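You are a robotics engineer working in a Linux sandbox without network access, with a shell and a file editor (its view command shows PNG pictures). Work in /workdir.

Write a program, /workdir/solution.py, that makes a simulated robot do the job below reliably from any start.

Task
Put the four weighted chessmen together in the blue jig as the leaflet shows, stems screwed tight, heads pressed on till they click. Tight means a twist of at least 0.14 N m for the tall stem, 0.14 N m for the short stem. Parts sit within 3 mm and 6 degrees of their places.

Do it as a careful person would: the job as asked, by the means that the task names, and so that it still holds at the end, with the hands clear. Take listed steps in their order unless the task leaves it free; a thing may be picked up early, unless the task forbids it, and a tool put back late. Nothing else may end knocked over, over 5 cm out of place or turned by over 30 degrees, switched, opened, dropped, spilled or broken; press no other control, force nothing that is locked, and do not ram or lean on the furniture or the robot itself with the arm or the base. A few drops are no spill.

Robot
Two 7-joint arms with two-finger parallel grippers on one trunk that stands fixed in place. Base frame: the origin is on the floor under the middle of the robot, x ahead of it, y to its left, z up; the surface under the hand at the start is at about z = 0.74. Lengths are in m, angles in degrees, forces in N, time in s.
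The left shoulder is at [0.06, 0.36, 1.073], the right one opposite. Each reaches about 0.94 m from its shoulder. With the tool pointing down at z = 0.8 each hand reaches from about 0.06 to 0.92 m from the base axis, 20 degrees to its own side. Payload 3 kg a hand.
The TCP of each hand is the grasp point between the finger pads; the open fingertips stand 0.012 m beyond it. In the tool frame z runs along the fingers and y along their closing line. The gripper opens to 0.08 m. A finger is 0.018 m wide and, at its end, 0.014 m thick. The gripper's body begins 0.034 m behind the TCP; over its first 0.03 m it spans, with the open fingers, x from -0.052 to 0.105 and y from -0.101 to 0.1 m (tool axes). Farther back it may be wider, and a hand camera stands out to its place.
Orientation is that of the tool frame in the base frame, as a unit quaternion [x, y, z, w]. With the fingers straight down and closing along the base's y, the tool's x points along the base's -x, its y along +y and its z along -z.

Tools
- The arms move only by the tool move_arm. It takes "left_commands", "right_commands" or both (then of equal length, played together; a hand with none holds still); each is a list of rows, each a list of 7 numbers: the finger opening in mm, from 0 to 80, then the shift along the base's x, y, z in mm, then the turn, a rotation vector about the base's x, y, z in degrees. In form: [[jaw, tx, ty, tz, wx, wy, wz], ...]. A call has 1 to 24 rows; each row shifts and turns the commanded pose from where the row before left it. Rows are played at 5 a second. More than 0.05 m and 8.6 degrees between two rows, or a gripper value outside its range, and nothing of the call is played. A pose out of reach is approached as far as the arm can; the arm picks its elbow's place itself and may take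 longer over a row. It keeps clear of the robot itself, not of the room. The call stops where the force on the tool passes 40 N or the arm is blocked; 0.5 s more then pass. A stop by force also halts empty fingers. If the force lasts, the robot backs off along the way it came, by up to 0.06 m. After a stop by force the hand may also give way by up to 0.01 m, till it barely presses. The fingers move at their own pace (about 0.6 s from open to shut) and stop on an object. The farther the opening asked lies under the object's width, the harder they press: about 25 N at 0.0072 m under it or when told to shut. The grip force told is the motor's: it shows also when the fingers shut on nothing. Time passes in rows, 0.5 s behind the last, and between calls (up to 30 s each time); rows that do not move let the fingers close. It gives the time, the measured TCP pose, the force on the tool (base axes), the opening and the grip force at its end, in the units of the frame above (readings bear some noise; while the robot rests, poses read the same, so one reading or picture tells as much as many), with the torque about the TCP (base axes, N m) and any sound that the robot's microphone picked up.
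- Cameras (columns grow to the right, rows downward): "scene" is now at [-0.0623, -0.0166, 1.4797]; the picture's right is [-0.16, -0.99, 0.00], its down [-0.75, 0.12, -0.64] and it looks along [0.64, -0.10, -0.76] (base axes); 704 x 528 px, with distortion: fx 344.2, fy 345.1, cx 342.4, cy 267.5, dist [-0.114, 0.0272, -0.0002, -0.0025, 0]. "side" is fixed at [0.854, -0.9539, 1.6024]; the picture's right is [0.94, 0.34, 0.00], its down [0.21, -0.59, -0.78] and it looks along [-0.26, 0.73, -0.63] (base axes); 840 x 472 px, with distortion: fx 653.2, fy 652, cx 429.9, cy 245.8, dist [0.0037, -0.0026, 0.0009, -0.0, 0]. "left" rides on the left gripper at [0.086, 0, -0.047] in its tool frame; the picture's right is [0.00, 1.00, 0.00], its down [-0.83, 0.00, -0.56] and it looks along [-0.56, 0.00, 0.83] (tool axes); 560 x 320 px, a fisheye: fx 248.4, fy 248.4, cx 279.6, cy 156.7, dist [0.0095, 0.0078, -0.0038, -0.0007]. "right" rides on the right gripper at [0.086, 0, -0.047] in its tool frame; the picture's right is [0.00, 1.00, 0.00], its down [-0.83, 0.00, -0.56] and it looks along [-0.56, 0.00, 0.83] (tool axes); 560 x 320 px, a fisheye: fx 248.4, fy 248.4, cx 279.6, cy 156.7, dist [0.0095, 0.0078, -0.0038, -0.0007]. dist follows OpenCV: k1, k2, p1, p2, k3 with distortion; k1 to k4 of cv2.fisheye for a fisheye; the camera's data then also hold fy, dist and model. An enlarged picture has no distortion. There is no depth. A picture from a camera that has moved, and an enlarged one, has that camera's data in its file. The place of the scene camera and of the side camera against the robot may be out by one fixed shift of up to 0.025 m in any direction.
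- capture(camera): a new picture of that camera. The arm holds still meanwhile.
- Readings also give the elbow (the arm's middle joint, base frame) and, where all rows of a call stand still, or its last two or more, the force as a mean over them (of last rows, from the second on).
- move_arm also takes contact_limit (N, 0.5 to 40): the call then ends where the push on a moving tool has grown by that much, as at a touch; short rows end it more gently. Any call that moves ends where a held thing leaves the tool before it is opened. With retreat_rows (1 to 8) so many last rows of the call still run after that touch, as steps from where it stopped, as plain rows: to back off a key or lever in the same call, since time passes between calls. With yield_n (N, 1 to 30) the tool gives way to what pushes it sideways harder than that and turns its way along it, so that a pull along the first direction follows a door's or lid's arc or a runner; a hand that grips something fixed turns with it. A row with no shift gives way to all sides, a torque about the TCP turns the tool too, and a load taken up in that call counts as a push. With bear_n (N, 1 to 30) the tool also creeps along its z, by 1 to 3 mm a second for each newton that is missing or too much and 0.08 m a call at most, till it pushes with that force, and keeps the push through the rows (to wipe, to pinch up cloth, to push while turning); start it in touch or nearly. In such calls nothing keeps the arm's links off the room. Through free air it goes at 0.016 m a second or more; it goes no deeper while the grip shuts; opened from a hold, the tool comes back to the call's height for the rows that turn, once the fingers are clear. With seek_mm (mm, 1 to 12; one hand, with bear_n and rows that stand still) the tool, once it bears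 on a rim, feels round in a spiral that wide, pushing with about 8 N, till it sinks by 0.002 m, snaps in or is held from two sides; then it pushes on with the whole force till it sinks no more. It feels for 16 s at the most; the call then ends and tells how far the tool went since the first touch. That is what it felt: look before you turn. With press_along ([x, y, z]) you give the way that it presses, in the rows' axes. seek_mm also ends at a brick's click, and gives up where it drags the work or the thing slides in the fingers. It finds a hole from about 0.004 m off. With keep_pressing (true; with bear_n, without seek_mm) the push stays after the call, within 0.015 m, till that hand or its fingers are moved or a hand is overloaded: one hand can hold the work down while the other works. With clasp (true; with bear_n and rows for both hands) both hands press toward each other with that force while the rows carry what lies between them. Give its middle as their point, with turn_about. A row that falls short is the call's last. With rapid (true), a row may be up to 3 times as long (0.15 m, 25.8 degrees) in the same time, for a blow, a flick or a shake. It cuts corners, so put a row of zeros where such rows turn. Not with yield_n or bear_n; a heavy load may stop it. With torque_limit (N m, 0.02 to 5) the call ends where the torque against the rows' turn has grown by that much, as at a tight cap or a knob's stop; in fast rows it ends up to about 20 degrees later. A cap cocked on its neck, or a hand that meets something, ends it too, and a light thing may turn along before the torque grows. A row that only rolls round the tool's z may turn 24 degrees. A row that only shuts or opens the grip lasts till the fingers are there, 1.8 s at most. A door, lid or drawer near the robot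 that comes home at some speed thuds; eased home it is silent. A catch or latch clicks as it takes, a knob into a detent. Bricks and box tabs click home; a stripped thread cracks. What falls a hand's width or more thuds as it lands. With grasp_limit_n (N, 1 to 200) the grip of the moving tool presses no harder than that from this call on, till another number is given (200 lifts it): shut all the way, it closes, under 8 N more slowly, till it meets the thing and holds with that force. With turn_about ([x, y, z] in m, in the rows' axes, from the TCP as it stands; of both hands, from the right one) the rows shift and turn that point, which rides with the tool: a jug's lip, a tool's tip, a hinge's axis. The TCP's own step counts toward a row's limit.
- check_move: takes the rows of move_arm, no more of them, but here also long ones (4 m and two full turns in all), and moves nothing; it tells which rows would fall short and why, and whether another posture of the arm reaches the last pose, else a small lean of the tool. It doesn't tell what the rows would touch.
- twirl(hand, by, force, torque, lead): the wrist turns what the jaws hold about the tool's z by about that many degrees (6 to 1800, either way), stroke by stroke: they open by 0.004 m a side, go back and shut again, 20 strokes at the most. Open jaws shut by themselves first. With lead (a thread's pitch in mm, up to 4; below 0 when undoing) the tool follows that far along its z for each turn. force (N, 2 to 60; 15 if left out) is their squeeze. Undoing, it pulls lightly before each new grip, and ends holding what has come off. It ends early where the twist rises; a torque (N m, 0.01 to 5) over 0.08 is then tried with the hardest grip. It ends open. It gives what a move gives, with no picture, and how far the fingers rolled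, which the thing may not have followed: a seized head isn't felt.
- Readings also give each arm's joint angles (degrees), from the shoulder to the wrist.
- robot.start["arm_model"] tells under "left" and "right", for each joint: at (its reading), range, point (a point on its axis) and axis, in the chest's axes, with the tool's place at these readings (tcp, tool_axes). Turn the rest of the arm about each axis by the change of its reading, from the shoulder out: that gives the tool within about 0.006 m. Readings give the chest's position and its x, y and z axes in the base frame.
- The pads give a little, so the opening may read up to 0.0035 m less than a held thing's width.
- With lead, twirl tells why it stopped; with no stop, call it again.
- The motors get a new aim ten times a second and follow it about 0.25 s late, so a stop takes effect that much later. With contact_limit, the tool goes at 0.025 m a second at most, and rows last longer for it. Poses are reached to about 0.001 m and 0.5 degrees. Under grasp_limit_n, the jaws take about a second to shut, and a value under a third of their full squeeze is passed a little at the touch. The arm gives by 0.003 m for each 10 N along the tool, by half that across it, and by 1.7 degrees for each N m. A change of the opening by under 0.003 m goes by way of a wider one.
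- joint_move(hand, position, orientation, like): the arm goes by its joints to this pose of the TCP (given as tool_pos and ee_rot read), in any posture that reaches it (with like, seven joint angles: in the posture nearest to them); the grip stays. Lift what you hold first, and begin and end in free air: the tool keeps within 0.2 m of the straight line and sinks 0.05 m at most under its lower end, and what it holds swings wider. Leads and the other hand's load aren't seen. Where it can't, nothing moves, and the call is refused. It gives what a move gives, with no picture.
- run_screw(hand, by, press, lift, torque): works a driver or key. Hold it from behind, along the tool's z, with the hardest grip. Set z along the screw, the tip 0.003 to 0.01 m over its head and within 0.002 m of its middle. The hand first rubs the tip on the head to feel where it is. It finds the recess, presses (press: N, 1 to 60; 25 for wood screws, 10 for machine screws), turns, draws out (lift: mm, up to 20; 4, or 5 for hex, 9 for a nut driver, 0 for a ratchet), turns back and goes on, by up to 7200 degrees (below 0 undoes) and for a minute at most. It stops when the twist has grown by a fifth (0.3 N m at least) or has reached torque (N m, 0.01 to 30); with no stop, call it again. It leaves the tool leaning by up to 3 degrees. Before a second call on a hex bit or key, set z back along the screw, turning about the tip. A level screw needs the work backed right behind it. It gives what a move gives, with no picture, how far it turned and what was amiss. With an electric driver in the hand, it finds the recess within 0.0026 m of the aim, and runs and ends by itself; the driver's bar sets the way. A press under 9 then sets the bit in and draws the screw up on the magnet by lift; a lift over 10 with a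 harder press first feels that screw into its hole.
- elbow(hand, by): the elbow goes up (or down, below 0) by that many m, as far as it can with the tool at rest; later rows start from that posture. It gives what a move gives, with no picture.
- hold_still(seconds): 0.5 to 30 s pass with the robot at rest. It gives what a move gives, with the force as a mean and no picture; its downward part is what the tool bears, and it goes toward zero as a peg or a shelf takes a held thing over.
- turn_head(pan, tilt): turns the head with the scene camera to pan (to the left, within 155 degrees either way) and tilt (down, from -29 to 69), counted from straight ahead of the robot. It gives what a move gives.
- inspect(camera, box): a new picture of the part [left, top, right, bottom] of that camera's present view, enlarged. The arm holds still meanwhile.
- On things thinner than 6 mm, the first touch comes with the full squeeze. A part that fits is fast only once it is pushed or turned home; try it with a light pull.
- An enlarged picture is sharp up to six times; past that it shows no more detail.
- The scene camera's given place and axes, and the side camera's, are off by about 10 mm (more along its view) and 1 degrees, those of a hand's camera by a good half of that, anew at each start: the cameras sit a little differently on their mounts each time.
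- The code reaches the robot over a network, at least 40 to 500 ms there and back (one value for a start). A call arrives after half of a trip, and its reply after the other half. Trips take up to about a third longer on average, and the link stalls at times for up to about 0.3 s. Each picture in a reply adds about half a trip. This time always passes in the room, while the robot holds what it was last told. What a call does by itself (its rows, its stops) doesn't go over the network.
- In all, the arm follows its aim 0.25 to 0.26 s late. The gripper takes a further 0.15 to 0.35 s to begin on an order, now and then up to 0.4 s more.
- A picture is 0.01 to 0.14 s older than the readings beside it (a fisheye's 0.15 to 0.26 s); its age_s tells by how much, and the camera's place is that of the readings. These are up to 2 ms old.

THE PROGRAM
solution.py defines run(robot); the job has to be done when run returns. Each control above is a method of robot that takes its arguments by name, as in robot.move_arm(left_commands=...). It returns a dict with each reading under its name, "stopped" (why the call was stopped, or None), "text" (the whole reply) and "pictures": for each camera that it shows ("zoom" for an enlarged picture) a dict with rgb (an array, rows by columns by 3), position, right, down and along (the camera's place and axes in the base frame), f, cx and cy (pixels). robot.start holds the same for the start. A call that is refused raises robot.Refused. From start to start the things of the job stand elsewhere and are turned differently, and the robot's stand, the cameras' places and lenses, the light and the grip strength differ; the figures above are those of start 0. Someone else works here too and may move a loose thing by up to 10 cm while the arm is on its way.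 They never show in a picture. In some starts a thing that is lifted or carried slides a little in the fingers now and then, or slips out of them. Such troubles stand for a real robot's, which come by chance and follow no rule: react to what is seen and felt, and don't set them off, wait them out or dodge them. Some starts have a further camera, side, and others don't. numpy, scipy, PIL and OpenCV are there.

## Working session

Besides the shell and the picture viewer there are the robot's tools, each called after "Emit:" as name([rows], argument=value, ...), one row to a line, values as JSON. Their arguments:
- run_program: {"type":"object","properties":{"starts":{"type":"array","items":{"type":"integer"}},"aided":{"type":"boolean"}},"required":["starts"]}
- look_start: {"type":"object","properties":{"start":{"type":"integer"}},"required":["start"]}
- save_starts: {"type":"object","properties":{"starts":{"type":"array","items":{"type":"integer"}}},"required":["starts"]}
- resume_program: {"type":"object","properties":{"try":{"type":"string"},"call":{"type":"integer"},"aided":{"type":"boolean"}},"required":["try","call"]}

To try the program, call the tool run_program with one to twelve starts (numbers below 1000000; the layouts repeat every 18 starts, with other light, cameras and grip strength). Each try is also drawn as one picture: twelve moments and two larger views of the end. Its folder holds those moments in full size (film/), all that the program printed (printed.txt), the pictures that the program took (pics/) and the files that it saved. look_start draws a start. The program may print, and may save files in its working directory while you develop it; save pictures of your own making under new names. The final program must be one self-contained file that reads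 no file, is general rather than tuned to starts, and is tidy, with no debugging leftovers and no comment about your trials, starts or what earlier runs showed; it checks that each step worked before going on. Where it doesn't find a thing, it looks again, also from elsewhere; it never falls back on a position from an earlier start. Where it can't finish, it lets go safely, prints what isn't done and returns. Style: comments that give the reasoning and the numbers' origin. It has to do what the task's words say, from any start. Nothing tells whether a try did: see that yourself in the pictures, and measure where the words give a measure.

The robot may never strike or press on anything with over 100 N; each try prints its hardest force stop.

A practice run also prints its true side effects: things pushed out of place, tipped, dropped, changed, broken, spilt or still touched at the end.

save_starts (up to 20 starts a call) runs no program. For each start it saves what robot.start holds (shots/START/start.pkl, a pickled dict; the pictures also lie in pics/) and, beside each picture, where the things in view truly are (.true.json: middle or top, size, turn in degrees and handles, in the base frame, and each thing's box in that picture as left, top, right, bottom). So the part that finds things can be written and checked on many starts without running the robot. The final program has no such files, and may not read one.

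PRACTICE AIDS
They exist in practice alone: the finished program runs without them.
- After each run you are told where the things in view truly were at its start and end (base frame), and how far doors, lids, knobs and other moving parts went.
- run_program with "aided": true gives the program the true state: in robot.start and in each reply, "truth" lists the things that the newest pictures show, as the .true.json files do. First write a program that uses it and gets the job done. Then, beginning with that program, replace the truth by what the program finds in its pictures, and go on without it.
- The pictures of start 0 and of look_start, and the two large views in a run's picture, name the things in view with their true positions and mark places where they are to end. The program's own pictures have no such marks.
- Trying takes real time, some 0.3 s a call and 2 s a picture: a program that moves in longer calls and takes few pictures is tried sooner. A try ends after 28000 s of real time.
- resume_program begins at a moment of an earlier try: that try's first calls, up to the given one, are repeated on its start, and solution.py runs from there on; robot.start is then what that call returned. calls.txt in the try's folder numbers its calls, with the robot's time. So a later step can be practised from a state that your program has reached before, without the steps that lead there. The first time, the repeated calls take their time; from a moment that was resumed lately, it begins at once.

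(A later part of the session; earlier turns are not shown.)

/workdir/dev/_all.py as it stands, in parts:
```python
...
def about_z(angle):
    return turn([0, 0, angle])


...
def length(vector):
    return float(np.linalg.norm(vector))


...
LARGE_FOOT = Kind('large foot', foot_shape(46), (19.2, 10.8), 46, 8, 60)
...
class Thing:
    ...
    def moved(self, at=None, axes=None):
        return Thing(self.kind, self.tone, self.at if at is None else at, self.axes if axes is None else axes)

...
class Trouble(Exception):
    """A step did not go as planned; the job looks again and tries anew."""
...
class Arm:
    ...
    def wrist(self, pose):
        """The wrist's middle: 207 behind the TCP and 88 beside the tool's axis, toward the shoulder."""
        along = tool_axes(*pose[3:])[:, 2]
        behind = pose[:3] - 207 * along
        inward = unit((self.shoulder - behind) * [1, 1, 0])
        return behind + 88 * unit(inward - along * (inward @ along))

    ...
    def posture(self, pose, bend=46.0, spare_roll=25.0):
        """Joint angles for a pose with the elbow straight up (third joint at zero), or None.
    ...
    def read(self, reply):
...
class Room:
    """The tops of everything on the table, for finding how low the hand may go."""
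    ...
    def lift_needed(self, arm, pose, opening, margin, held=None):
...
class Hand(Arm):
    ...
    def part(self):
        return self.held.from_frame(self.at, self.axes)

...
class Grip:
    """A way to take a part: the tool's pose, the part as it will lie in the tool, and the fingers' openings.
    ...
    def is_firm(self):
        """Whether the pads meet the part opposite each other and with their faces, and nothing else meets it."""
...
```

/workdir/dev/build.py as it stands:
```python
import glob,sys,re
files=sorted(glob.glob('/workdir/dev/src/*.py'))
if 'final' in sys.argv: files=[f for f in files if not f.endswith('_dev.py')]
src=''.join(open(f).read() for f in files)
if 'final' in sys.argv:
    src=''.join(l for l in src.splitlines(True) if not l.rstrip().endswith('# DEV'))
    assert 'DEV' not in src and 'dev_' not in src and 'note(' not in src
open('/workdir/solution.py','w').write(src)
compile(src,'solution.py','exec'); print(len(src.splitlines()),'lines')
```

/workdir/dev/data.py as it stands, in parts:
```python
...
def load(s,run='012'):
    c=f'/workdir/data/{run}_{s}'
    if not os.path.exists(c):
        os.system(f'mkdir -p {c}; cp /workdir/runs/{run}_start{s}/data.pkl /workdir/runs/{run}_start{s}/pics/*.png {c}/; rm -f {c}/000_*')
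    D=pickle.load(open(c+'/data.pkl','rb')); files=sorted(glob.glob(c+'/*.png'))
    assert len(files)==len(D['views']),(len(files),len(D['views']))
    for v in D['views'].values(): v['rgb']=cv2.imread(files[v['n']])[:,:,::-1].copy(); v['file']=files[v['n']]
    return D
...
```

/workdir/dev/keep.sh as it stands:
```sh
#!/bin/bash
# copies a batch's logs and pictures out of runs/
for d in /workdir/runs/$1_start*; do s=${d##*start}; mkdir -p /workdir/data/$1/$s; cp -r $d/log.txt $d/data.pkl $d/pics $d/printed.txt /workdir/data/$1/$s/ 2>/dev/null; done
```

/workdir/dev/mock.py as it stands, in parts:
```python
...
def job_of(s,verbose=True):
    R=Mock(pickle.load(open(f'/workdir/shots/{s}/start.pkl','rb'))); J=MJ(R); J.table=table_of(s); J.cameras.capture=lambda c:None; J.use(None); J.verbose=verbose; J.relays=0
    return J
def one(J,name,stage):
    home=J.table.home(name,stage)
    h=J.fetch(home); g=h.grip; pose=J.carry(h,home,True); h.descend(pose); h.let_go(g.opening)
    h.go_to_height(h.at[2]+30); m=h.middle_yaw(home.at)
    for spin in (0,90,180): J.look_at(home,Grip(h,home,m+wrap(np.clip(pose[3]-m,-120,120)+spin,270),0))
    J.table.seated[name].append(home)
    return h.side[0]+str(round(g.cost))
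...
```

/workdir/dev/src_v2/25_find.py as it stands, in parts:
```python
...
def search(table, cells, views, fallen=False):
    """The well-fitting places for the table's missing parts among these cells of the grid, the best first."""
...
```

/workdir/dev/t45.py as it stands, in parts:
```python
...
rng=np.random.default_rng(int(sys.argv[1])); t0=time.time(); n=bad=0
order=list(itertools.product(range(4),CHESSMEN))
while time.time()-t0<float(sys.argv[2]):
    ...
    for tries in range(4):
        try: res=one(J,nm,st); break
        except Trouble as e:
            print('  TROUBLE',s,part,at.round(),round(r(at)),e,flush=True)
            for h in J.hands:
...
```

```bash
cd /workdir/dev; python3 - <<'E'
import pickle,numpy as np,glob,re
for f in sorted(glob.glob('/workdir/data/0[12]?/*/log.txt')):
    L=open(f).read().split('\n'); hits=[l for l in L if 'no longer where' in l or 'not where it was' in l]
    if not hits: continue
    D=pickle.load(open(f.replace('log.txt','data.pkl'),'rb'))
    if 'tables' not in D: continue
    T=[t for t in D['tables']]
    first=next((t for t in T if len(t['loose'])==16),None)
    if first is None: continue
    m=re.search(r'the (\w+) (.*?) is no',hits[0]); tone,kind=m.groups()
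    P0=[l[2] for l in first['loose'] if l[0]==kind and l[1]==tone]
    later=[l[2] for t in T for l in t['loose'] if l[0]==kind and l[1]==tone and min(np.linalg.norm(l[2]-p) for p in P0)>8]
    r=lambda P:round(min(np.hypot(P[0]-60,P[1]-360),np.hypot(P[0]-60,P[1]+360)))
    if later:
        p=min(P0,key=lambda p:np.linalg.norm(p-later[0])); print(f[14:-8],hits[0][:7],tone,kind,p.round(),r(p),'->',later[0].round(),r(later[0]),(later[0]-p)[:2].round(),round(np.linalg.norm(later[0]-p)))
E
cat > t46.py <<'E'
from mock import *
J=job_of(4); W=J.table; part=[t for t in W.loose if t.kind is LARGE_FOOT and t.tone=='white'][0]; W.loose.remove(part)
room=Room(W); h=J.hands[0]
for at in ([925,231],[905,231],[890,231]):
  p=part.moved(np.r_[at,W.level],about_z(20))
  for lean in (16,22,26,32,40,46,-16,-22,-26,-32,-40,-46):
    for yaw in (-40,-10,20) if lean>0 else (140,170,200):
        g=Grip(h,p,yaw,lean); q=h.posture(g.pose,bend=20,spare_roll=0)
        print(at,lean,yaw,'firm',g.is_firm(),'lift',round(room.lift_needed(h,g.pose,g.opening,3.5),1),'wr',round(length(h.wrist(g.pose)-h.shoulder)),None if q is None else q.round()[[3,5,6]],end=' | ')
    print()
  break
print(W.furniture[(abs(W.furniture[:,1]-231)<30)][:,0].min())
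E
OMP_NUM_THREADS=1 python3 t46.py
```

```text
014/17  326.4  white small foot [390. 257. 741.] 346 -> [528.  87. 768.] 542 [ 138. -170.] 221
014/5  819.6  white large foot [752. 319. 741.] 693 -> [ 287. -503.  764.] 268 [-465. -822.] 945
017/3  322.7  white large foot [696. 302. 741.] 638 -> [652. 256. 741.] 601 [-44. -46.] 64
017/7  997.8  black large foot [693. 209. 741.] 651 -> [501. 112. 768.] 507 [-192.  -98.] 217
017/9  961.5  black large foot [400.   9. 741.] 489 -> [664. -45. 768.] 682 [264. -53.] 271
018/109  277.4  white small foot [634. 149. 740.] 612 -> [693. 134. 740.] 672 [ 59. -15.] 61
018/113 2115.8  white tall stem [ 536. -333.  741.] 477 -> [ 463. -416.  764.] 407 [-73. -83.] 113
018/124  876.3  black small foot [466.  91. 741.] 487 -> [ 593. -256.  773.] 543 [ 127. -347.] 371
026/201  426.6  white large foot [696. 301. 741.] 639 -> [646. 268. 741.] 594 [-49. -32.] 59
026/204  159.0  black small foot [833. 455. 741.] 779 -> [794. 390. 741.] 734 [-40. -65.] 76
027/213 1752.4  black rook head [750. 111. 741.] 734 -> [ 447. -109.  741.] 461 [-303. -220.] 374
027/215  207.2  black small foot [451.   0. 741.] 531 -> [397.  58. 741.] 453 [-53.  58.] 79
027/218  467.3  black rook head [662. 113. 741.] 651 -> [572. 103. 741.] 573 [-90. -11.] 91
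027/228  228.2  black small foot [791. 290. 740.] 735 -> [866. 229. 742.] 816 [ 75. -61.] 96
[925, 231] 16 -40 firm True lift 108.3 wr 751 None | [925, 231] 16 -10 firm True lift 177.9 wr 744 None | [925, 231] 16 20 firm True lift 234.6 wr 750 None | 
[925, 231] 22 -40 firm True lift 44.1 wr 738 None | [925, 231] 22 -10 firm True lift 158.0 wr 729 None | [925, 231] 22 20 firm True lift 234.1 wr 737 None | 
[925, 231] 26 -40 firm True lift 35.4 wr 731 None | [925, 231] 26 -10 firm True lift 151.2 wr 721 None | [925, 231] 26 20 firm True lift 233.5 wr 729 None | 
[925, 231] 32 -40 firm True lift 45.2 wr 722 None | [925, 231] 32 -10 firm True lift 132.8 wr 711 [45. 23. -3.] | [925, 231] 32 20 firm True lift 232.0 wr 720 [27. 39. 47.] | 
[925, 231] 40 -40 firm True lift 59.5 wr 713 [ 40.  30. -67.] | [925, 231] 40 -10 firm True lift 119.0 wr 702 [52.  9. -6.] | [925, 231] 40 20 firm True lift 228.9 wr 710 [42. 27. 64.] | 
[925, 231] 46 -40 firm True lift 68.3 wr 708 [ 43.  27. -80.] | [925, 231] 46 -10 firm True lift 101.9 wr 699 [ 53.   0. -14.] | [925, 231] 46 20 firm True lift 224.9 wr 706 [45. 24. 78.] | 
[925, 231] -16 140 firm True lift 196.2 wr 751 None | [925, 231] -16 170 firm True lift 177.9 wr 744 None | [925, 231] -16 200 firm True lift 234.6 wr 750 None | 
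[925, 231] -22 140 firm True lift 184.6 wr 738 None | [925, 231] -22 170 firm True lift 158.0 wr 729 None | [925, 231] -22 200 firm True lift 234.1 wr 737 None | 
[925, 231] -26 140 firm True lift 171.4 wr 731 None | [925, 231] -26 170 firm True lift 151.2 wr 721 None | [925, 231] -26 200 firm True lift 233.5 wr 729 None | 
[925, 231] -32 140 firm True lift 45.2 wr 722 None | [925, 231] -32 170 firm True lift 132.8 wr 711 [  45.   23. -183.] | [925, 231] -32 200 firm True lift 232.0 wr 720 [  27.   39. -133.] | 
[925, 231] -40 140 firm True lift 59.5 wr 713 [ 40.  30. 113.] | [925, 231] -40 170 firm True lift 119.0 wr 702 [  52.    9. -186.] | [925, 231] -40 200 firm True lift 228.9 wr 710 [  42.   27. -116.] | 
[925, 231] -46 140 firm True lift 68.3 wr 708 [ 43.  27. 100.] | [925, 231] -46 170 firm True lift 101.9 wr 699 [  53.    0. -194.] | [925, 231] -46 200 firm True lift 224.9 wr 706 [  45.   24. -102.] | Traceback (most recent call last):
  File "/workdir/dev/t46.py", line 12, in <module>
    print(W.furniture[(abs(W.furniture[:,1]-231)<30)][:,0].min())
          ~~~~~~~~~~~~~~~~~~~~~~~~~~~~~~~~~~~~~~~~~~~~~~~~~~~~^^
    return umr_minimum(a, axis, None, out, keepdims, initial, where)
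ValueError: zero-size array to reduction operation minimum which has no identity
```

```bash
cd /workdir; grep -n "TROUBLE" data/027/226/log.txt | cut -c1-200; n=$(grep -n "stopped in row 2" data/027/226/log.txt | tail -1 | cut -d: -f1); sed -n "$((n-22)),$((n+8))p" data/027/226/log.txt | cut -c1-230
```

```text
219: 393.8 TROUBLE ('bishop', 0) the left hand was stopped: stopped in row 2 (left hand): the force on the tool changed by as much as was asked; the commanded pose now lies on the row's line, as far a
1045.3 gripped white short stem width 15.6 opening 14.7
1047.8   . r [ 755.5 -264.4  837.5   74.9   -0. ] F [ 0.4 -0.4  0.3] Tz -0.01 o 14.7 q [ 11.  89. -61.] 
1052.4   . r [595.5   9.9 830.3  89.7  -0.2] F [-0.2 -0.9 -0.3] Tz 0.0 o 14.7 q [ 17. 104. -45.] 
1053.5   . r [595.5  10.7 830.2  89.8  -0.2] F [ 0.4  0.3 -0.9] Tz 0.06 o 14.7 q [ 17. 103. -45.] 
1053.5 in hand white short stem pic 177 score 0.66 moved [0. 0. 0.] [0. 0. 0.] true-found [ 0.5  1.5 -0.8] yaw 164 tilt 0
1054.6   . r [594.2  11.8 829.8  89.8  -0.2] F [ 0.2 -0.3 -0.3] Tz -0.02 o 14.7 q [ 17. 104. -45.] 
1055.4   . r [593.2  11.8 830.9  89.7  -0.2] F [ 0.1 -0.2  0.4] Tz 0.0 o 14.7 q [ 17. 104. -45.] 
1056.2   . r [594.4  10.6 829.7  89.8  -0.2] F [ 0.7  0.  -0.2] Tz 0.03 o 14.7 q [ 17. 103. -45.] 
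1057.0   . r [593.3  10.5 830.7  89.8  -0.2] F [-0.5 -0.8 -1.4] Tz -0.01 o 14.7 q [ 17. 104. -45.] 
1057.8   . r [593.2  10.6 830.6  89.8  -0.2] F [0.4 0.9 0. ] Tz -0.02 o 14.7 q [ 17. 104. -45.] 
1058.5   . r [593.2  10.6 830.7  89.8  -0.2] F [-1.   0.2  0.3] Tz 0.02 o 14.7 q [ 17. 104. -45.] 
1059.3   . r [594.4  11.7 829.6  89.7  -0.2] F [-0.6  0.2 -1. ] Tz -0.02 o 14.7 q [ 17. 103. -45.] 
1060.1   . r [594.3  11.6 829.7  89.8  -0.2] F [ 0.6 -0.1  0.5] Tz -0.02 o 14.7 q [ 17. 103. -45.] 
1061.3   . r [594.8  11.5 817.8  89.8  -0.2] F [-0.9 -0.1 -0.6] Tz 0.01 o 14.7 q [ 16. 103. -45.] 
1062.1   . r [593.5  11.7 818.   89.8  -0.2] F [ 0.5 -0.2 -0.4] Tz 0.04 o 14.7 q [ 16. 104. -44.] 
1062.9   . r [594.5  11.6 817.6  89.8  -0.2] F [-1.  -0.4 -0.8] Tz -0.02 o 14.7 q [ 16. 103. -45.] 
1063.8   . r [593.5  10.3 817.6  89.8  -0.2] F [ 0.1  0.2 -0.2] Tz -0.01 o 14.7 q [ 16. 103. -45.] 
1064.6   . r [593.4  11.1 817.4  89.8  -0.2] F [1.  0.5 0. ] Tz 0.0 o 14.7 q [ 16. 103. -45.] 
1065.3   . r [593.7  11.7 817.   89.8  -0.2] F [-0.8 -0.7  0.3] Tz 0.02 o 14.7 q [ 16. 103. -45.] 
1066.1   . r [593.8  11.6 817.1  89.8  -0.2] F [ 0.3 -0.1  0.4] Tz 0.0 o 14.7 q [ 16. 103. -45.] 
1067.9   . r [594.7  12.1 810.   89.8  -0.2] F [0.  0.3 0. ] Tz -0.01 o 14.7 q [ 16. 103. -45.] ["stopped in row 6 (right hand): the force on the tool changed by as much as was asked; the commanded pose now lies on the row's line,
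1067.9 touched at 3.06 [0.7 0.1]
1075.6   . r [593.8   8.5 807.8  90.5   0.2] F [-0.5 -0.8  2.3] Tz -0.01 o 14.7 q [ 16. 104. -45.] ['the right tool went since the first touch: [-0.0013, -0.0034, -0.0019]', 'stopped in row 2 (right hand): it sank and bears again,
1075.6 sought to 0.86 [ 0.1 -3.2]
1078.2   . r [592.3  12.3 806.9 -29.2  -0.1] F [-2.8  4.6  1.6] Tz 0.05 o 14.7 q [ -6. 104.  60.] 
1079.8   . r [592.2  12.3 806.8 -29.2  -0.1] F [-0.2  0.9  0.8] Tz 0.04 o 29.5 q [ -6. 104.  60.] 
1081.2   . r [593.8   9.4 805.4 -29.2   0.2] F [-0.4 -0.2 -0.4] Tz -0.03 o 29.5 q [ -6. 104.  60.] 
1081.2 caught? -0.4
1082.2   . r [593.8   9.4 805.3 -29.7   0.1] F [-0.6  0.1  0.1] Tz 0.01 o 37.4 q [ -6. 104.  60.] 
1083.3   . r [594.7   9.6 818.3 -29.7   0.2] F [ 1.   0.3 -0.6] Tz -0.02 o 37.4 q [ -7. 104.  61.] 
1087.5   . r [591.7  11.7 819.3 120.4  -0.1] F [-0.4 -0.3  0. ] Tz 0.02 o 37.4 q [ 22. 103. -72.] 
```

```bash
cd /workdir/dev; python3 - <<'E'
s=open('t45.py').read()
s=s.replace("order=list(","import signal\ndef al(*a): raise Trouble('no hand (slow)')\nsignal.signal(signal.SIGALRM,al)\norder=list(")
s=s.replace("        try: res=one(J,nm,st); break","        try: signal.alarm(70); res=one(J,nm,st); signal.alarm(0); break")
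s=s.replace("            print('  TROUBLE'","            signal.alarm(0); print('  TROUBLE'")
open('t45.py','w').write(s)
E
python3 build.py; nohup sh -c 'OMP_NUM_THREADS=1 python3 t45.py 3 2400' > /tmp/m3.txt 2>&1 &
```

```text
2095 lines
```

```bash
cd /workdir; sed -n "203,226p" data/027/226/log.txt | cut -c1-200; grep -n "move \|locate\|gripped" data/027/226/log.txt | sed -n 4,16p | cut -c1-200
```

```text
 378.9   . l [ 463.3  153.7  761.1 -100.6    0.1] F [-0.1  0.1  0.3] Tz 0.0 o 54.9 q [ 17. 142. -50.] 
 379.7   . l [ 464.2  154.   760.6 -100.6    0.1] F [ 0.2 -1.1  0. ] Tz -0.01 o 54.9 q [ 18. 142. -50.] 
 380.5   . l [ 464.4  155.   760.8 -100.6    0.1] F [-0.2  0.2  0. ] Tz 0.03 o 54.9 q [ 17. 142. -50.] 
 381.2   . l [ 464.4  153.9  759.8 -100.6    0.1] F [-0.6  0.4 -0.4] Tz -0.01 o 54.9 q [ 17. 142. -50.] 
 382.0   . l [ 464.5  153.9  759.9 -100.6    0.1] F [ 0.3  0.8 -0.5] Tz 0.0 o 54.9 q [ 17. 142. -50.] 
 382.8   . l [ 464.5  155.2  759.8 -100.6    0.1] F [ 0.8  0.2 -0.7] Tz 0.01 o 54.9 q [ 17. 142. -50.] 
 383.6   . l [ 464.5  155.1  759.8 -100.6    0.1] F [0.3 0.3 0. ] Tz 0.01 o 54.9 q [ 17. 142. -50.] 
 384.4   . l [ 464.4  154.   760.9 -100.6    0.1] F [-0.1  0.   0.8] Tz 0.0 o 54.9 q [ 18. 142. -50.] 
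 386.1   . l [ 464.4  154.   760.8 -100.6    0.1] F [-0.6  0.1  0.4] Tz 0.02 o 38.7 q [ 18. 142. -50.] 
 386.1 gripped white small foot width 40.0 opening 38.7
 387.8   . l [ 463.9  153.4  770.6 -100.6   -0.1] F [0.4 1.3 0.4] Tz -0.03 o 38.7 q [ 19. 143. -51.] 
 390.4   . l [594.3  11.9 784.7 -90.    0.1] F [0.  0.1 0.6] Tz -0.01 o 38.7 q [ 20. 105. -42.] 
 391.5   . l [593.9  12.1 784.6 -90.    0.1] F [0.4 0.7 0.2] Tz -0.01 o 38.7 q [ 20. 105. -42.] 
 391.5 in hand white small foot pic 77 score 0.92 moved [0. 0. 0.] [0. 0. 0.] true-found [-0.3  1.7 -1. ] yaw 0 tilt 0
 392.6   . l [593.9  11.2 784.7 -90.    0.1] F [-0.5  0.6 -0.6] Tz 0.02 o 38.9 q [ 20. 105. -42.] 
 393.8   . l [593.5  11.2 782.4 -90.2   0.2] F [ 1.6 -0.8  0.2] Tz -0.04 o 6.5 q [ 20. 105. -42.] ["stopped in row 2 (left hand): the force on the tool changed by as much as was asked; the commanded p
 393.8 TROUBLE ('bishop', 0) the left hand was stopped: stopped in row 2 (left hand): the force on the tool changed by as much as was asked; the commanded pose now lies on the row's line, as far along
 394.9   . l [593.6  11.2 782.4 -90.    0.1] F [-0.3 -0.1 -0.4] Tz -0.05 o 6.5 q [ 20. 105. -42.] 
 396.1   . l [593.6  11.2 782.5 -90.    0.1] F [ 0.2  0.5 -0.6] Tz -0.02 o 37.6 q [ 20. 105. -42.] 
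 398.3   . l [593.5   8.7 926.5 -90.    0.2] F [-1.7  0.6  0.2] Tz -0.01 o 37.6 q [ 26. 106. -47.] 
 399.6   . l [592.3  12.7 843.4 -90.    0.1] F [ 0.2 -0.2  0. ] Tz 0.03 o 55.5 q [ 23. 107. -44.] 
 400.6   . l [592.3  12.9 843.5 -90.    0.2] F [ 0.  -1.2 -0.2] Tz -0.02 o 55.5 q [ 23. 108. -44.] 
 400.6 at home white small foot pic 79 score 0.64 moved [ 0.4 -0.4 -0.5] [-0.  -0.   0.1] true-found [-0.2  1.6 -0.5] yaw 0 tilt 0
 401.9   . l [592.3  12.9 843.5 -90.    0.2] F [ 0.6  0.2 -0.5] Tz 0.05 o 55.5 q [ 23. 108. -44.] 
135: 296.3 move black small foot [802.9 339.7 743.4] left [803.5 338.7 762.5 349.8   0. ] None tilt 5.91 cost 15.56 to [768. 240. 741.] 0.0
139: 303.9 locate black small foot pic 63 score 0.67 moved [ 0.4  0.2 -0.6] [0.  0.  1.1] true-found [-1.2  0.6 -2.7] yaw -1 tilt 0
148: 313.7 gripped black small foot width 40.48 opening 38.6
160: 325.8 move black small foot [769.8 239.4 741. ] left [769.8 239.4 760.2 345.    0. ] None tilt 0.0 cost 0.0 to [593.7 -64.2 749. ] 0.0
164: 329.1 locate black small foot pic 68 score 0.73 moved [-0.1  0.6 -0. ] [ 0.  0. -1.] true-found [-0.6 -0.  -1. ] yaw 0 tilt 0
176: 341.6 gripped black small foot width 40.0 opening 38.7
194: 365.8 move white small foot [464.4 155.6 741. ] left [464.4 155.6 760.2 259.6   0. ] None tilt 0.08 cost 0.0 to [593.8  11.8 749. ] 0.0
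197: 371.3 locate white small foot pic 75 score 0.95 moved [-0.2 -1.2 -0. ] [ 0.1 -0.  -0. ] true-found [-0.2  1.6 -1. ] yaw -1 tilt 0
212: 386.1 gripped white small foot width 40.0 opening 38.7
271: 489.8 move black large foot [759.6 523.4 742.9] left [760.2 522.9 762.1 387.9   0. ] None tilt 4.2 cost 0.0 to [768. 456. 741.] 0.0
274: 505.1 locate black large foot pic 109 score 0.77 moved [ 0.3  1.3 -1.2] [-0.   0.1  0.2] true-found [-0.8  0.1 -1.7] yaw -1 tilt 0
290: 520.7 gripped black large foot width 46.5 opening 45.0
298: 529.7 move black large foot [768.9 456.1 741. ] left [768.9 456.1 760.2 269.7   0. ] None tilt 0.0 cost 0.0 to [593.9  87.8 749. ] 0.0
```

Emit:
run_program(starts=[230,248,231,232,244,242,246,237,239,251], aided=true)

```text
start 230: the program ran to its end; ended at 1652 s after 963 calls; force stops 0; side effects: none; picture: runs/028_start230/film.png
truly, at the start (base frame, m): large foot middle [0.423, 0.296, 0.757], turned -168.0 degrees; large steel weight middle [0.769, 0.085, 0.745], turned 26.0 degrees; large foot middle [0.427, 0.171, 0.757], turned -14.0 degrees; large steel weight middle [0.689, 0.121, 0.745], turned 53.0 degrees; small foot middle [0.759, 0.278, 0.757], turned 168.0 degrees; small steel weight middle [0.661, 0.279, 0.745], turned -5.0 degrees; small foot middle [0.582, 0.223, 0.757], turned 123.0 degrees; small steel weight middle [0.533, -0.115, 0.745], turned 49.0 degrees; tall stem middle [0.365, -0.431, 0.78], turned -48.0 degrees; king head middle [0.506, 0.115, 0.763], turned 163.0 degrees; tall stem middle [0.553, -0.273, 0.78], turned 26.0 degrees; queen head middle [0.668, -0.312, 0.756], turned -113.0 degrees; short stem middle [0.439, -0.116, 0.77], turned 128.0 degrees; bishop head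 middle [0.719, 0.169, 0.756], turned -84.0 degrees; short stem middle [0.477, -0.195, 0.77], turned -175.0 degrees; rook head middle [0.745, -0.241, 0.754], turned -135.0 degrees
truly, at the end (base frame, m): large foot middle [0.594, 0.064, 0.765], turned -151.0 degrees; large steel weight middle [0.594, 0.064, 0.767], turned 24.0 degrees; large foot middle [0.594, -0.011, 0.765], turned -31.0 degrees; large steel weight middle [0.594, -0.012, 0.767], turned 52.0 degrees; small foot middle [0.594, -0.088, 0.765], turned 148.0 degrees; small steel weight middle [0.594, -0.088, 0.767], turned -7.0 degrees; small foot middle [0.594, -0.163, 0.765], turned 150.0 degrees; small steel weight middle [0.594, -0.163, 0.767], turned -12.0 degrees; tall stem middle [0.594, 0.064, 0.802], turned -102.0 degrees; king head middle [0.594, 0.064, 0.857], turned 92.0 degrees; tall stem middle [0.594, -0.011, 0.802], turned -28.0 degrees; queen head middle [0.594, -0.012, 0.85], turned -134.0 degrees; short stem middle [0.594, -0.088, 0.792], turned 73.0 degrees; bishop head middle [0.594, -0.088, 0.83], turned -90.0 degrees; short stem middle [0.594, -0.163, 0.792], turned 120.0 degrees; rook head middle [0.594, -0.163, 0.828], turned 180.0 degrees
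All four chessmen stand finished in the jig. The stems took a twist of (N m): rook 0.26, bishop 0.25, queen 0.32, king 0.30.

start 248: the program ran to its end; ended at 1665 s after 877 calls; force stops 0; side effects: none; picture: runs/028_start248/film.png
truly, at the start (base frame, m): large foot middle [0.423, 0.296, 0.757], turned -168.0 degrees; large steel weight middle [0.769, 0.085, 0.745], turned 26.0 degrees; large foot middle [0.427, 0.171, 0.757], turned -14.0 degrees; large steel weight middle [0.689, 0.121, 0.745], turned 53.0 degrees; small foot middle [0.759, 0.278, 0.757], turned 168.0 degrees; small steel weight middle [0.661, 0.279, 0.745], turned -5.0 degrees; small foot middle [0.582, 0.223, 0.757], turned 123.0 degrees; small steel weight middle [0.533, -0.115, 0.745], turned 49.0 degrees; tall stem middle [0.365, -0.431, 0.78], turned -48.0 degrees; king head middle [0.506, 0.115, 0.763], turned 163.0 degrees; tall stem middle [0.553, -0.273, 0.78], turned 26.0 degrees; queen head middle [0.668, -0.312, 0.756], turned -113.0 degrees; short stem middle [0.439, -0.116, 0.77], turned 128.0 degrees; bishop head middle [0.719, 0.169, 0.756], turned -84.0 degrees; short stem middle [0.477, -0.195, 0.77], turned -175.0 degrees; rook head middle [0.745, -0.241, 0.754], turned -135.0 degrees
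truly, at the end (base frame, m): large foot middle [0.594, 0.064, 0.765], turned -151.0 degrees; large steel weight middle [0.595, 0.064, 0.767], turned 24.0 degrees; large foot middle [0.594, -0.012, 0.765], turned -31.0 degrees; large steel weight middle [0.594, -0.012, 0.767], turned 57.0 degrees; small foot middle [0.594, -0.088, 0.765], turned 148.0 degrees; small steel weight middle [0.594, -0.088, 0.767], turned -8.0 degrees; small foot middle [0.594, -0.164, 0.765], turned 149.0 degrees; small steel weight middle [0.594, -0.164, 0.767], turned -12.0 degrees; tall stem middle [0.594, 0.064, 0.802], turned -102.0 degrees; king head middle [0.594, 0.064, 0.857], turned 92.0 degrees; tall stem middle [0.594, -0.012, 0.802], turned -30.0 degrees; queen head middle [0.594, -0.012, 0.85], turned -92.0 degrees; short stem middle [0.594, -0.088, 0.792], turned 72.0 degrees; bishop head middle [0.594, -0.088, 0.83], turned -90.0 degrees; short stem middle [0.594, -0.164, 0.792], turned 130.0 degrees; rook head middle [0.594, -0.164, 0.828], turned 180.0 degrees
All four chessmen stand finished in the jig. The stems took a twist of (N m): rook 0.31, bishop 0.22, queen 0.25, king 0.32.

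start 231: the program ran to its end; ended at 1854 s after 1148 calls; force stops 0; side effects: none; picture: runs/028_start231/film.png
truly, at the start (base frame, m): large foot middle [0.39, 0.001, 0.757], turned 162.0 degrees; large steel weight middle [0.464, -0.089, 0.745], turned 89.0 degrees; large foot middle [0.708, 0.342, 0.757], turned -71.0 degrees; large steel weight middle [0.61, 0.199, 0.745], turned 101.0 degrees; small foot middle [0.608, 0.104, 0.757], turned 163.0 degrees; small steel weight middle [0.746, 0.214, 0.745], turned -140.0 degrees; small foot middle [0.66, 0.264, 0.757], turned -142.0 degrees; small steel weight middle [0.474, -0.14, 0.745], turned -179.0 degrees; tall stem middle [0.719, -0.458, 0.78], turned -179.0 degrees; king head middle [0.397, -0.152, 0.763], turned -16.0 degrees; tall stem middle [0.609, -0.403, 0.78], turned 29.0 degrees; queen head middle [0.785, -0.005, 0.752], turned -64.0 degrees; short stem middle [0.669, -0.169, 0.77], turned 144.0 degrees; bishop head middle [0.671, -0.372, 0.756], turned 35.0 degrees; short stem middle [0.522, -0.348, 0.77], turned -147.0 degrees; rook head middle [0.749, 0.113, 0.754], turned -56.0 degrees
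truly, at the end (base frame, m): large foot middle [0.594, -0.036, 0.765], turned 150.0 degrees; large steel weight middle [0.594, -0.112, 0.767], turned 88.0 degrees; large foot middle [0.594, -0.112, 0.765], turned -91.0 degrees; large steel weight middle [0.594, -0.036, 0.767], turned 100.0 degrees; small foot middle [0.594, -0.188, 0.765], turned 148.0 degrees; small steel weight middle [0.594, -0.188, 0.767], turned -142.0 degrees; small foot middle [0.594, -0.264, 0.765], turned -150.0 degrees; small steel weight middle [0.594, -0.263, 0.767], turned -179.0 degrees; tall stem middle [0.594, -0.036, 0.802], turned 127.0 degrees; king head middle [0.594, -0.036, 0.857], turned -90.0 degrees; tall stem middle [0.594, -0.112, 0.802], turned -26.0 degrees; queen head middle [0.594, -0.112, 0.85], turned -90.0 degrees; short stem middle [0.594, -0.188, 0.792], turned 90.0 degrees; bishop head middle [0.594, -0.188, 0.83], turned -91.0 degrees; short stem middle [0.594, -0.264, 0.792], turned 158.0 degrees; rook head middle [0.594, -0.264, 0.828], turned -90.0 degrees
All four chessmen stand finished in the jig. The stems took a twist of (N m): rook 0.28, bishop 0.26, queen 0.29, king 0.24.

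start 232: the program ran to its end; ended at 1667 s after 1075 calls; force stops 0; side effects: none; picture: runs/028_start232/film.png
truly, at the start (base frame, m): large foot middle [0.519, 0.301, 0.757], turned 49.0 degrees; large steel weight middle [0.456, 0.208, 0.745], turned 155.0 degrees; large foot middle [0.706, 0.129, 0.757], turned -171.0 degrees; large steel weight middle [0.553, 0.098, 0.745], turned -36.0 degrees; small foot middle [0.406, -0.077, 0.757], turned 42.0 degrees; small steel weight middle [0.718, 0.074, 0.745], turned 171.0 degrees; small foot middle [0.465, 0.092, 0.757], turned -90.0 degrees; small steel weight middle [0.485, -0.164, 0.745], turned -165.0 degrees; tall stem middle [0.677, -0.362, 0.78], turned 137.0 degrees; king head middle [0.662, 0.046, 0.763], turned -11.0 degrees; tall stem middle [0.46, -0.325, 0.78], turned 22.0 degrees; queen head middle [0.675, -0.216, 0.752], turned 80.0 degrees; short stem middle [0.501, -0.239, 0.77], turned -31.0 degrees; bishop head middle [0.633, 0.113, 0.756], turned 146.0 degrees; short stem middle [0.404, -0.442, 0.77], turned -29.0 degrees; rook head middle [0.78, -0.129, 0.754], turned 165.0 degrees
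truly, at the end (base frame, m): large foot middle [0.594, -0.036, 0.765], turned 30.0 degrees; large steel weight middle [0.594, -0.036, 0.767], turned 156.0 degrees; large foot middle [0.594, -0.112, 0.765], turned -151.0 degrees; large steel weight middle [0.594, -0.112, 0.767], turned -32.0 degrees; small foot middle [0.594, -0.188, 0.765], turned 32.0 degrees; small steel weight middle [0.595, -0.188, 0.767], turned 174.0 degrees; small foot middle [0.594, -0.263, 0.765], turned -90.0 degrees; small steel weight middle [0.595, -0.264, 0.767], turned -180.0 degrees; tall stem middle [0.594, -0.036, 0.802], turned 84.0 degrees; king head middle [0.594, -0.036, 0.857], turned -91.0 degrees; tall stem middle [0.594, -0.112, 0.802], turned -34.0 degrees; queen head middle [0.594, -0.112, 0.85], turned 135.0 degrees; short stem middle [0.594, -0.188, 0.792], turned -37.0 degrees; bishop head middle [0.594, -0.188, 0.83], turned -90.0 degrees; short stem middle [0.594, -0.263, 0.792], turned -82.0 degrees; rook head middle [0.594, -0.263, 0.828], turned 180.0 degrees
All four chessmen stand finished in the jig. The stems took a twist of (N m): rook 0.46, bishop 0.31, queen 0.26, king 0.25.

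start 244: the program ran to its end; ended at 1455 s after 939 calls; force stops 0; side effects: none; picture: runs/028_start244/film.png
truly, at the start (base frame, m): large foot middle [0.674, 0.4, 0.757], turned -173.0 degrees; large steel weight middle [0.346, 0.343, 0.745], turned 153.0 degrees; large foot middle [0.76, 0.523, 0.757], turned -153.0 degrees; large steel weight middle [0.786, 0.065, 0.745], turned 16.0 degrees; small foot middle [0.464, 0.155, 0.757], turned -41.0 degrees; small steel weight middle [0.562, 0.372, 0.745], turned -124.0 degrees; small foot middle [0.803, 0.339, 0.757], turned 110.0 degrees; small steel weight middle [0.672, 0.202, 0.745], turned -22.0 degrees; tall stem middle [0.686, -0.168, 0.78], turned 121.0 degrees; king head middle [0.601, -0.056, 0.771], turned 8.0 degrees; tall stem middle [0.454, -0.243, 0.78], turned 55.0 degrees; queen head middle [0.691, 0.258, 0.756], turned -92.0 degrees; short stem middle [0.756, -0.264, 0.77], turned 164.0 degrees; bishop head middle [0.736, 0.303, 0.756], turned -109.0 degrees; short stem middle [0.522, -0.144, 0.77], turned -110.0 degrees; rook head middle [0.706, 0.215, 0.754], turned -69.0 degrees
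truly, at the end (base frame, m): large foot middle [0.594, 0.164, 0.765], turned -152.0 degrees; large steel weight middle [0.594, 0.164, 0.767], turned 152.0 degrees; large foot middle [0.594, 0.088, 0.765], turned 148.0 degrees; large steel weight middle [0.594, 0.087, 0.767], turned -3.0 degrees; small foot middle [0.594, 0.012, 0.765], turned -28.0 degrees; small steel weight middle [0.594, 0.012, 0.767], turned -122.0 degrees; small foot middle [0.594, -0.064, 0.765], turned 89.0 degrees; small steel weight middle [0.594, -0.065, 0.767], turned -22.0 degrees; tall stem middle [0.594, 0.164, 0.802], turned 65.0 degrees; king head middle [0.594, 0.164, 0.857], turned 90.0 degrees; tall stem middle [0.594, 0.088, 0.802], turned -1.0 degrees; queen head middle [0.594, 0.088, 0.85], turned -89.0 degrees; short stem middle [0.594, 0.012, 0.792], turned 127.0 degrees; bishop head middle [0.594, 0.012, 0.83], turned -90.0 degrees; short stem middle [0.594, -0.064, 0.792], turned -165.0 degrees; rook head middle [0.594, -0.064, 0.828], turned -90.0 degrees
All four chessmen stand finished in the jig. The stems took a twist of (N m): rook 0.38, bishop 0.36, queen 0.30, king 0.22.

start 242: the program ran to its end; ended at 1821 s after 1172 calls; force stops 1, the hardest at 40 N; side effects: none; picture: runs/028_start242/film.png
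truly, at the start (base frame, m): large foot middle [0.692, 0.09, 0.757], turned -35.0 degrees; large steel weight middle [0.614, 0.209, 0.745], turned 172.0 degrees; large foot middle [0.473, -0.092, 0.757], turned -157.0 degrees; large steel weight middle [0.603, -0.338, 0.745], turned -160.0 degrees; small foot middle [0.775, 0.127, 0.757], turned 128.0 degrees; small steel weight middle [0.435, 0.116, 0.745], turned -156.0 degrees; small foot middle [0.484, -0.013, 0.757], turned -91.0 degrees; small steel weight middle [0.495, 0.243, 0.745], turned -153.0 degrees; tall stem middle [0.721, -0.395, 0.78], turned -22.0 degrees; king head middle [0.749, -0.221, 0.763], turned -5.0 degrees; tall stem middle [0.414, -0.386, 0.78], turned 100.0 degrees; queen head middle [0.814, -0.077, 0.756], turned -44.0 degrees; short stem middle [0.533, -0.519, 0.77], turned 180.0 degrees; bishop head middle [0.725, -0.111, 0.764], turned -75.0 degrees; short stem middle [0.789, -0.277, 0.77], turned -158.0 degrees; rook head middle [0.509, -0.157, 0.754], turned -107.0 degrees
truly, at the end (base frame, m): large foot middle [0.594, 0.014, 0.765], turned -31.0 degrees; large steel weight middle [0.594, -0.062, 0.767], turned 171.0 degrees; large foot middle [0.594, -0.062, 0.765], turned -151.0 degrees; large steel weight middle [0.594, 0.015, 0.767], turned -161.0 degrees; small foot middle [0.594, -0.138, 0.765], turned 148.0 degrees; small steel weight middle [0.595, -0.214, 0.767], turned -154.0 degrees; small foot middle [0.594, -0.214, 0.765], turned -90.0 degrees; small steel weight middle [0.594, -0.138, 0.767], turned -149.0 degrees; tall stem middle [0.594, 0.014, 0.802], turned -77.0 degrees; king head middle [0.594, 0.014, 0.857], turned -89.0 degrees; tall stem middle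 [0.594, -0.062, 0.802], turned 62.0 degrees; queen head middle [0.594, -0.062, 0.85], turned -46.0 degrees; short stem middle [0.594, -0.138, 0.792], turned 123.0 degrees; bishop head middle [0.594, -0.138, 0.83], turned -90.0 degrees; short stem middle [0.594, -0.214, 0.792], turned 149.0 degrees; rook head middle [0.594, -0.214, 0.828], turned -91.0 degrees
Trying again: the right hand was stopped: stopped in row 8 (right hand): the held thing left the tool; the commanded pose is now the measured one.
All four chessmen stand finished in the jig. The stems took a twist of (N m): rook 0.26, bishop 0.23, queen 0.35, king 0.28.

start 246: the program ran to its end; ended at 1966 s after 1134 calls; force stops 0; side effects: none; picture: runs/028_start246/film.png
truly, at the start (base frame, m): large foot middle [0.757, 0.441, 0.757], turned -46.0 degrees; large steel weight middle [0.674, 0.415, 0.745], turned 63.0 degrees; large foot middle [0.671, 0.289, 0.757], turned 87.0 degrees; large steel weight middle [0.58, 0.151, 0.745], turned 72.0 degrees; small foot middle [0.557, 0.284, 0.757], turned 119.0 degrees; small steel weight middle [0.735, 0.351, 0.745], turned -98.0 degrees; small foot middle [0.792, 0.289, 0.757], turned 110.0 degrees; small steel weight middle [0.868, 0.289, 0.745], turned -79.0 degrees; tall stem middle [0.586, -0.184, 0.78], turned -55.0 degrees; king head middle [0.767, -0.041, 0.763], turned -31.0 degrees; tall stem middle [0.928, -0.229, 0.78], turned 94.0 degrees; queen head middle [0.766, -0.207, 0.756], turned -139.0 degrees; short stem middle [0.782, -0.125, 0.77], turned -129.0 degrees; bishop head middle [0.531, 0.204, 0.756], turned 14.0 degrees; short stem middle [0.798, -0.422, 0.77], turned 89.0 degrees; rook head middle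 [0.859, 0.108, 0.762], turned 126.0 degrees
truly, at the end (base frame, m): large foot middle [0.694, 0.164, 0.765], turned -30.0 degrees; large foot middle [0.694, 0.088, 0.765], turned 89.0 degrees; large steel weight middle [0.694, 0.088, 0.767], turned 70.0 degrees; small foot middle [0.694, 0.012, 0.765], turned 88.0 degrees; small steel weight middle [0.694, 0.013, 0.767], turned -93.0 degrees; small foot middle [0.694, -0.064, 0.765], turned 89.0 degrees; small steel weight middle [0.694, -0.064, 0.767], turned -80.0 degrees; tall stem middle [0.694, 0.164, 0.802], turned -109.0 degrees; king head middle [0.694, 0.164, 0.857], turned -91.0 degrees; tall stem middle [0.694, 0.088, 0.802], turned 39.0 degrees; queen head middle [0.694, 0.088, 0.85], turned -136.0 degrees; short stem middle [0.694, 0.012, 0.792], turned 174.0 degrees; bishop head middle [0.694, 0.012, 0.83], turned -89.0 degrees; short stem middle [0.694, -0.064, 0.792], turned 17.0 degrees; rook head middle [0.694, -0.064, 0.828], turned 90.0 degrees
Trying again: the left hand was stopped: stopped in row 8 (left hand): the held thing left the tool; the commanded pose is now the measured one.
All four chessmen stand finished in the jig. The stems took a twist of (N m): rook 0.23, bishop 0.27, queen 0.22, king 0.26.

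start 237: the program ran to its end; ended at 1572 s after 1033 calls; force stops 0; side effects: none; picture: runs/028_start237/film.png
truly, at the start (base frame, m): large foot middle [0.695, 0.301, 0.757], turned 48.0 degrees; large steel weight middle [0.388, 0.085, 0.745], turned -126.0 degrees; large foot middle [0.531, 0.269, 0.757], turned 22.0 degrees; large steel weight middle [0.843, 0.156, 0.745], turned 127.0 degrees; small foot middle [0.731, 0.209, 0.757], turned -56.0 degrees; small steel weight middle [0.847, 0.36, 0.745], turned 10.0 degrees; small foot middle [0.452, 0.074, 0.757], turned 74.0 degrees; small steel weight middle [0.509, 0.18, 0.745], turned -83.0 degrees; tall stem middle [0.424, -0.392, 0.78], turned -146.0 degrees; king head middle [0.611, -0.262, 0.763], turned -85.0 degrees; tall stem middle [0.455, -0.027, 0.78], turned 92.0 degrees; queen head middle [0.625, 0.147, 0.756], turned -61.0 degrees; short stem middle [0.443, -0.107, 0.77], turned -44.0 degrees; bishop head middle [0.513, 0.064, 0.756], turned -32.0 degrees; short stem middle [0.601, -0.321, 0.77], turned -77.0 degrees; rook head middle [0.649, -0.085, 0.754], turned -16.0 degrees
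truly, at the end (base frame, m): large foot middle [0.594, 0.064, 0.765], turned 28.0 degrees; large steel weight middle [0.594, -0.012, 0.767], turned -127.0 degrees; large foot middle [0.594, -0.012, 0.765], turned 29.0 degrees; large steel weight middle [0.594, 0.064, 0.767], turned 122.0 degrees; small foot middle [0.594, -0.088, 0.765], turned -32.0 degrees; small steel weight middle [0.594, -0.088, 0.767], turned -23.0 degrees; small foot middle [0.594, -0.164, 0.765], turned 89.0 degrees; small steel weight middle [0.594, -0.163, 0.767], turned -84.0 degrees; tall stem middle [0.594, 0.064, 0.802], turned 158.0 degrees; king head middle [0.594, 0.064, 0.857], turned -90.0 degrees; tall stem middle [0.594, -0.012, 0.802], turned 37.0 degrees; queen head middle [0.594, -0.012, 0.85], turned -44.0 degrees; short stem middle [0.594, -0.088, 0.792], turned -100.0 degrees; bishop head middle [0.594, -0.088, 0.83], turned -90.0 degrees; short stem middle [0.594, -0.164, 0.792], turned -132.0 degrees; rook head middle [0.594, -0.164, 0.828], turned -1.0 degrees
Trying again: the left hand was stopped: stopped in row 8 (left hand): the held thing left the tool; the commanded pose is now the measured one.
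All four chessmen stand finished in the jig. The stems took a twist of (N m): rook 0.26, bishop 0.26, queen 0.23, king 0.26.

start 239: the program ran to its end; ended at 1853 s after 1041 calls; force stops 0; side effects: none; picture: runs/028_start239/film.png
truly, at the start (base frame, m): large foot middle [0.752, 0.318, 0.757], turned 5.0 degrees; large steel weight middle [0.765, -0.112, 0.745], turned -110.0 degrees; large foot middle [0.498, 0.177, 0.757], turned -171.0 degrees; large steel weight middle [0.448, 0.102, 0.745], turned -9.0 degrees; small foot middle [0.683, 0.246, 0.757], turned 169.0 degrees; small steel weight middle [0.687, 0.315, 0.745], turned 14.0 degrees; small foot middle [0.684, 0.062, 0.757], turned 172.0 degrees; small steel weight middle [0.733, 0.142, 0.745], turned -120.0 degrees; tall stem middle [0.536, -0.332, 0.78], turned -14.0 degrees; king head middle [0.453, -0.181, 0.763], turned 83.0 degrees; tall stem middle [0.7, -0.311, 0.78], turned -114.0 degrees; queen head middle [0.427, -0.081, 0.756], turned -70.0 degrees; short stem middle [0.448, 0.001, 0.77], turned 106.0 degrees; bishop head middle [0.569, -0.387, 0.756], turned 177.0 degrees; short stem middle [0.718, -0.385, 0.77], turned -62.0 degrees; rook head middle [0.508, 0.021, 0.754], turned 137.0 degrees
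truly, at the end (base frame, m): large foot middle [0.594, 0.014, 0.765], turned -31.0 degrees; large steel weight middle [0.594, -0.062, 0.767], turned -109.0 degrees; large foot middle [0.594, -0.061, 0.765], turned -151.0 degrees; large steel weight middle [0.594, 0.014, 0.767], turned -10.0 degrees; small foot middle [0.594, -0.138, 0.765], turned 152.0 degrees; small steel weight middle [0.594, -0.138, 0.767], turned 17.0 degrees; small foot middle [0.594, -0.214, 0.765], turned 150.0 degrees; small steel weight middle [0.595, -0.214, 0.767], turned -120.0 degrees; tall stem middle [0.594, 0.014, 0.802], turned -69.0 degrees; king head middle [0.594, 0.014, 0.857], turned 91.0 degrees; tall stem middle [0.594, -0.061, 0.802], turned -168.0 degrees; queen head middle [0.594, -0.062, 0.85], turned -89.0 degrees; short stem middle [0.594, -0.138, 0.792], turned 54.0 degrees; bishop head middle [0.594, -0.138, 0.83], turned -91.0 degrees; short stem middle [0.594, -0.214, 0.792], turned -115.0 degrees; rook head middle [0.594, -0.214, 0.828], turned -180.0 degrees
Trying again: the right hand was stopped: stopped in row 8 (right hand): the held thing left the tool; the commanded pose is now the measured one.
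Trying again: the black rook head is no longer where it was.
All four chessmen stand finished in the jig. The stems took a twist of (N m): rook 0.25, bishop 0.26, queen 0.25, king 0.23.

start 251: the program ran to its end; ended at 1742 s after 1084 calls; force stops 0; side effects: none; picture: runs/028_start251/film.png
truly, at the start (base frame, m): large foot middle [0.447, 0.169, 0.757], turned 65.0 degrees; large steel weight middle [0.724, 0.387, 0.745], turned 119.0 degrees; large foot middle [0.735, 0.175, 0.757], turned 55.0 degrees; large steel weight middle [0.846, 0.352, 0.745], turned -15.0 degrees; small foot middle [0.39, 0.257, 0.757], turned -25.0 degrees; small steel weight middle [0.65, 0.379, 0.745], turned -54.0 degrees; small foot middle [0.45, 0.001, 0.757], turned -174.0 degrees; small steel weight middle [0.802, 0.145, 0.745], turned -148.0 degrees; tall stem middle [0.641, -0.36, 0.78], turned -50.0 degrees; king head middle [0.669, 0.259, 0.763], turned -26.0 degrees; tall stem middle [0.414, -0.058, 0.78], turned -88.0 degrees; queen head middle [0.721, 0.066, 0.764], turned 58.0 degrees; short stem middle [0.517, -0.158, 0.77], turned -4.0 degrees; bishop head middle [0.795, -0.028, 0.756], turned -3.0 degrees; short stem middle [0.556, -0.294, 0.77], turned 180.0 degrees; rook head middle [0.513, 0.035, 0.754], turned 141.0 degrees
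truly, at the end (base frame, m): large foot middle [0.594, 0.164, 0.765], turned 90.0 degrees; large steel weight middle [0.595, 0.088, 0.767], turned 120.0 degrees; large foot middle [0.594, 0.088, 0.765], turned 90.0 degrees; large steel weight middle [0.594, 0.163, 0.767], turned -15.0 degrees; small foot middle [0.594, 0.012, 0.765], turned -32.0 degrees; small steel weight middle [0.594, 0.012, 0.767], turned -57.0 degrees; small foot middle [0.594, -0.064, 0.765], turned -151.0 degrees; small steel weight middle [0.595, -0.064, 0.767], turned -148.0 degrees; tall stem middle [0.594, 0.164, 0.802], turned -105.0 degrees; king head middle [0.594, 0.164, 0.857], turned -90.0 degrees; tall stem middle [0.594, 0.088, 0.802], turned -142.0 degrees; queen head middle [0.594, 0.088, 0.85], turned 46.0 degrees; short stem middle [0.594, 0.012, 0.792], turned -60.0 degrees; bishop head middle [0.594, 0.012, 0.83], turned -90.0 degrees; short stem middle [0.594, -0.064, 0.792], turned 125.0 degrees; rook head middle [0.594, -0.064, 0.828], turned -180.0 degrees
Trying again: the fingers did not find the black large foot.
All four chessmen stand finished in the jig. The stems took a twist of (N m): rook 0.25, bishop 0.38, queen 0.27, king 0.28.
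```

```bash
cd /workdir; dev/keep.sh 028 >/dev/null 2>&1; ls data/028; grep -n "force on the tool passed\|passed 40\|40 N" data/028/242/log.txt | cut -c1-260; grep -n "TROUBLE" data/028/*/log.txt | cut -c1-200; grep -n "at home steel large" data/028/246/log.txt | cut -c1-200; grep -a "TROUBLE\|None\|^n \|unreachable\|Error" /tmp/m3.txt | cut -c1-200
```

```text
230
231
232
237
239
242
244
246
248
251
234: 389.0   . l [594.2  12.3 772.9 -89.6  -0.2] F [-0.2 -0.4 -0.5] Tz -0.02 o 44.8 q [ 19. 105. -43.] ['stopped in row 4 (left hand): the force on the tool passed its limit at 40 N (the readings are from after the stop); the commanded pose is now the mea']
data/028/237/log.txt:364: 541.7 TROUBLE ('king', 1) the left hand was stopped: stopped in row 8 (left hand): the held thing left the tool; the commanded pose is now the measured one
data/028/239/log.txt:93: 225.8 TROUBLE ('rook', 0) the right hand was stopped: stopped in row 8 (right hand): the held thing left the tool; the commanded pose is now the measured one
data/028/239/log.txt:246: 492.4 TROUBLE ('king', 0) the black rook head is no longer where it was
data/028/242/log.txt:309: 515.7 TROUBLE ('bishop', 1) the right hand was stopped: stopped in row 8 (right hand): the held thing left the tool; the commanded pose is now the measured one
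data/028/246/log.txt:137: 297.6 TROUBLE ('bishop', 0) the left hand was stopped: stopped in row 8 (left hand): the held thing left the tool; the commanded pose is now the measured one
data/028/251/log.txt:188: 324.8 TROUBLE ('queen', 0) the fingers did not find the black large foot
414: 725.7 at home steel large weight pic 117 score 1.0 moved [-0.2  0.1 -0.1] [-0.  0. -0.] true-found [ 0.8 -0.1 -0.9] yaw -19 tilt 0
441: 765.5 at home steel large weight pic 124 score 0.6 moved [-0.2 -0.3  1.8] [ 0.  -0.1  0. ] true-found [-0.1 -0.7 -2.8] yaw -28 tilt 0
  TROUBLE 4 white large foot [909. 261. 741.] 855 no hand (slow)
4 white large foot [909. 261. 741.] 855 None 0 unreach 0
  TROUBLE 0 black queen head [794. -29. 741.] 805 no hand (slow)
0 black queen head [794. -29. 741.] 805 None 0 unreach 0
  TROUBLE 10 black small foot [883. 366. 741.] 823 no hand (slow)
10 black small foot [883. 366. 741.] 823 None 2 unreach 0
  TROUBLE 12 black tall stem [ 994. -187.  742.] 950 no hand (slow)
12 black tall stem [ 994. -187.  742.] 950 None 0 unreach 0
   unreachable left [ 639.2  138.9 1000. ] 112.73894611004194 8.82176034445359e-15
  TROUBLE 15 black rook head [797.  40. 741.] 804 the left hand has no way to [ 432.  -22.  760. -255.  -40.]
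  TROUBLE 2 white king head [861.   2. 741.] 877 no hand (slow)
2 white king head [861.   2. 741.] 877 None 0 unreach 0
  TROUBLE 1 black large foot [949. 300. 741.] 891 no hand (slow)
1 black large foot [949. 300. 741.] 891 None 0 unreach 0
  TROUBLE 2 white king head [863. -68. 741.] 854 no hand (slow)
2 white king head [863. -68. 741.] 854 None 0 unreach 0
  TROUBLE 12 black tall stem [ 989. -212.  742.] 940 no hand can bring the black tall stem to its place
12 black tall stem [ 989. -212.  742.] 940 None 0 unreach 0
  TROUBLE 4 white large foot [883. 260. 741.] 830 no hand (slow)
4 white large foot [883. 260. 741.] 830 None 0 unreach 0
```

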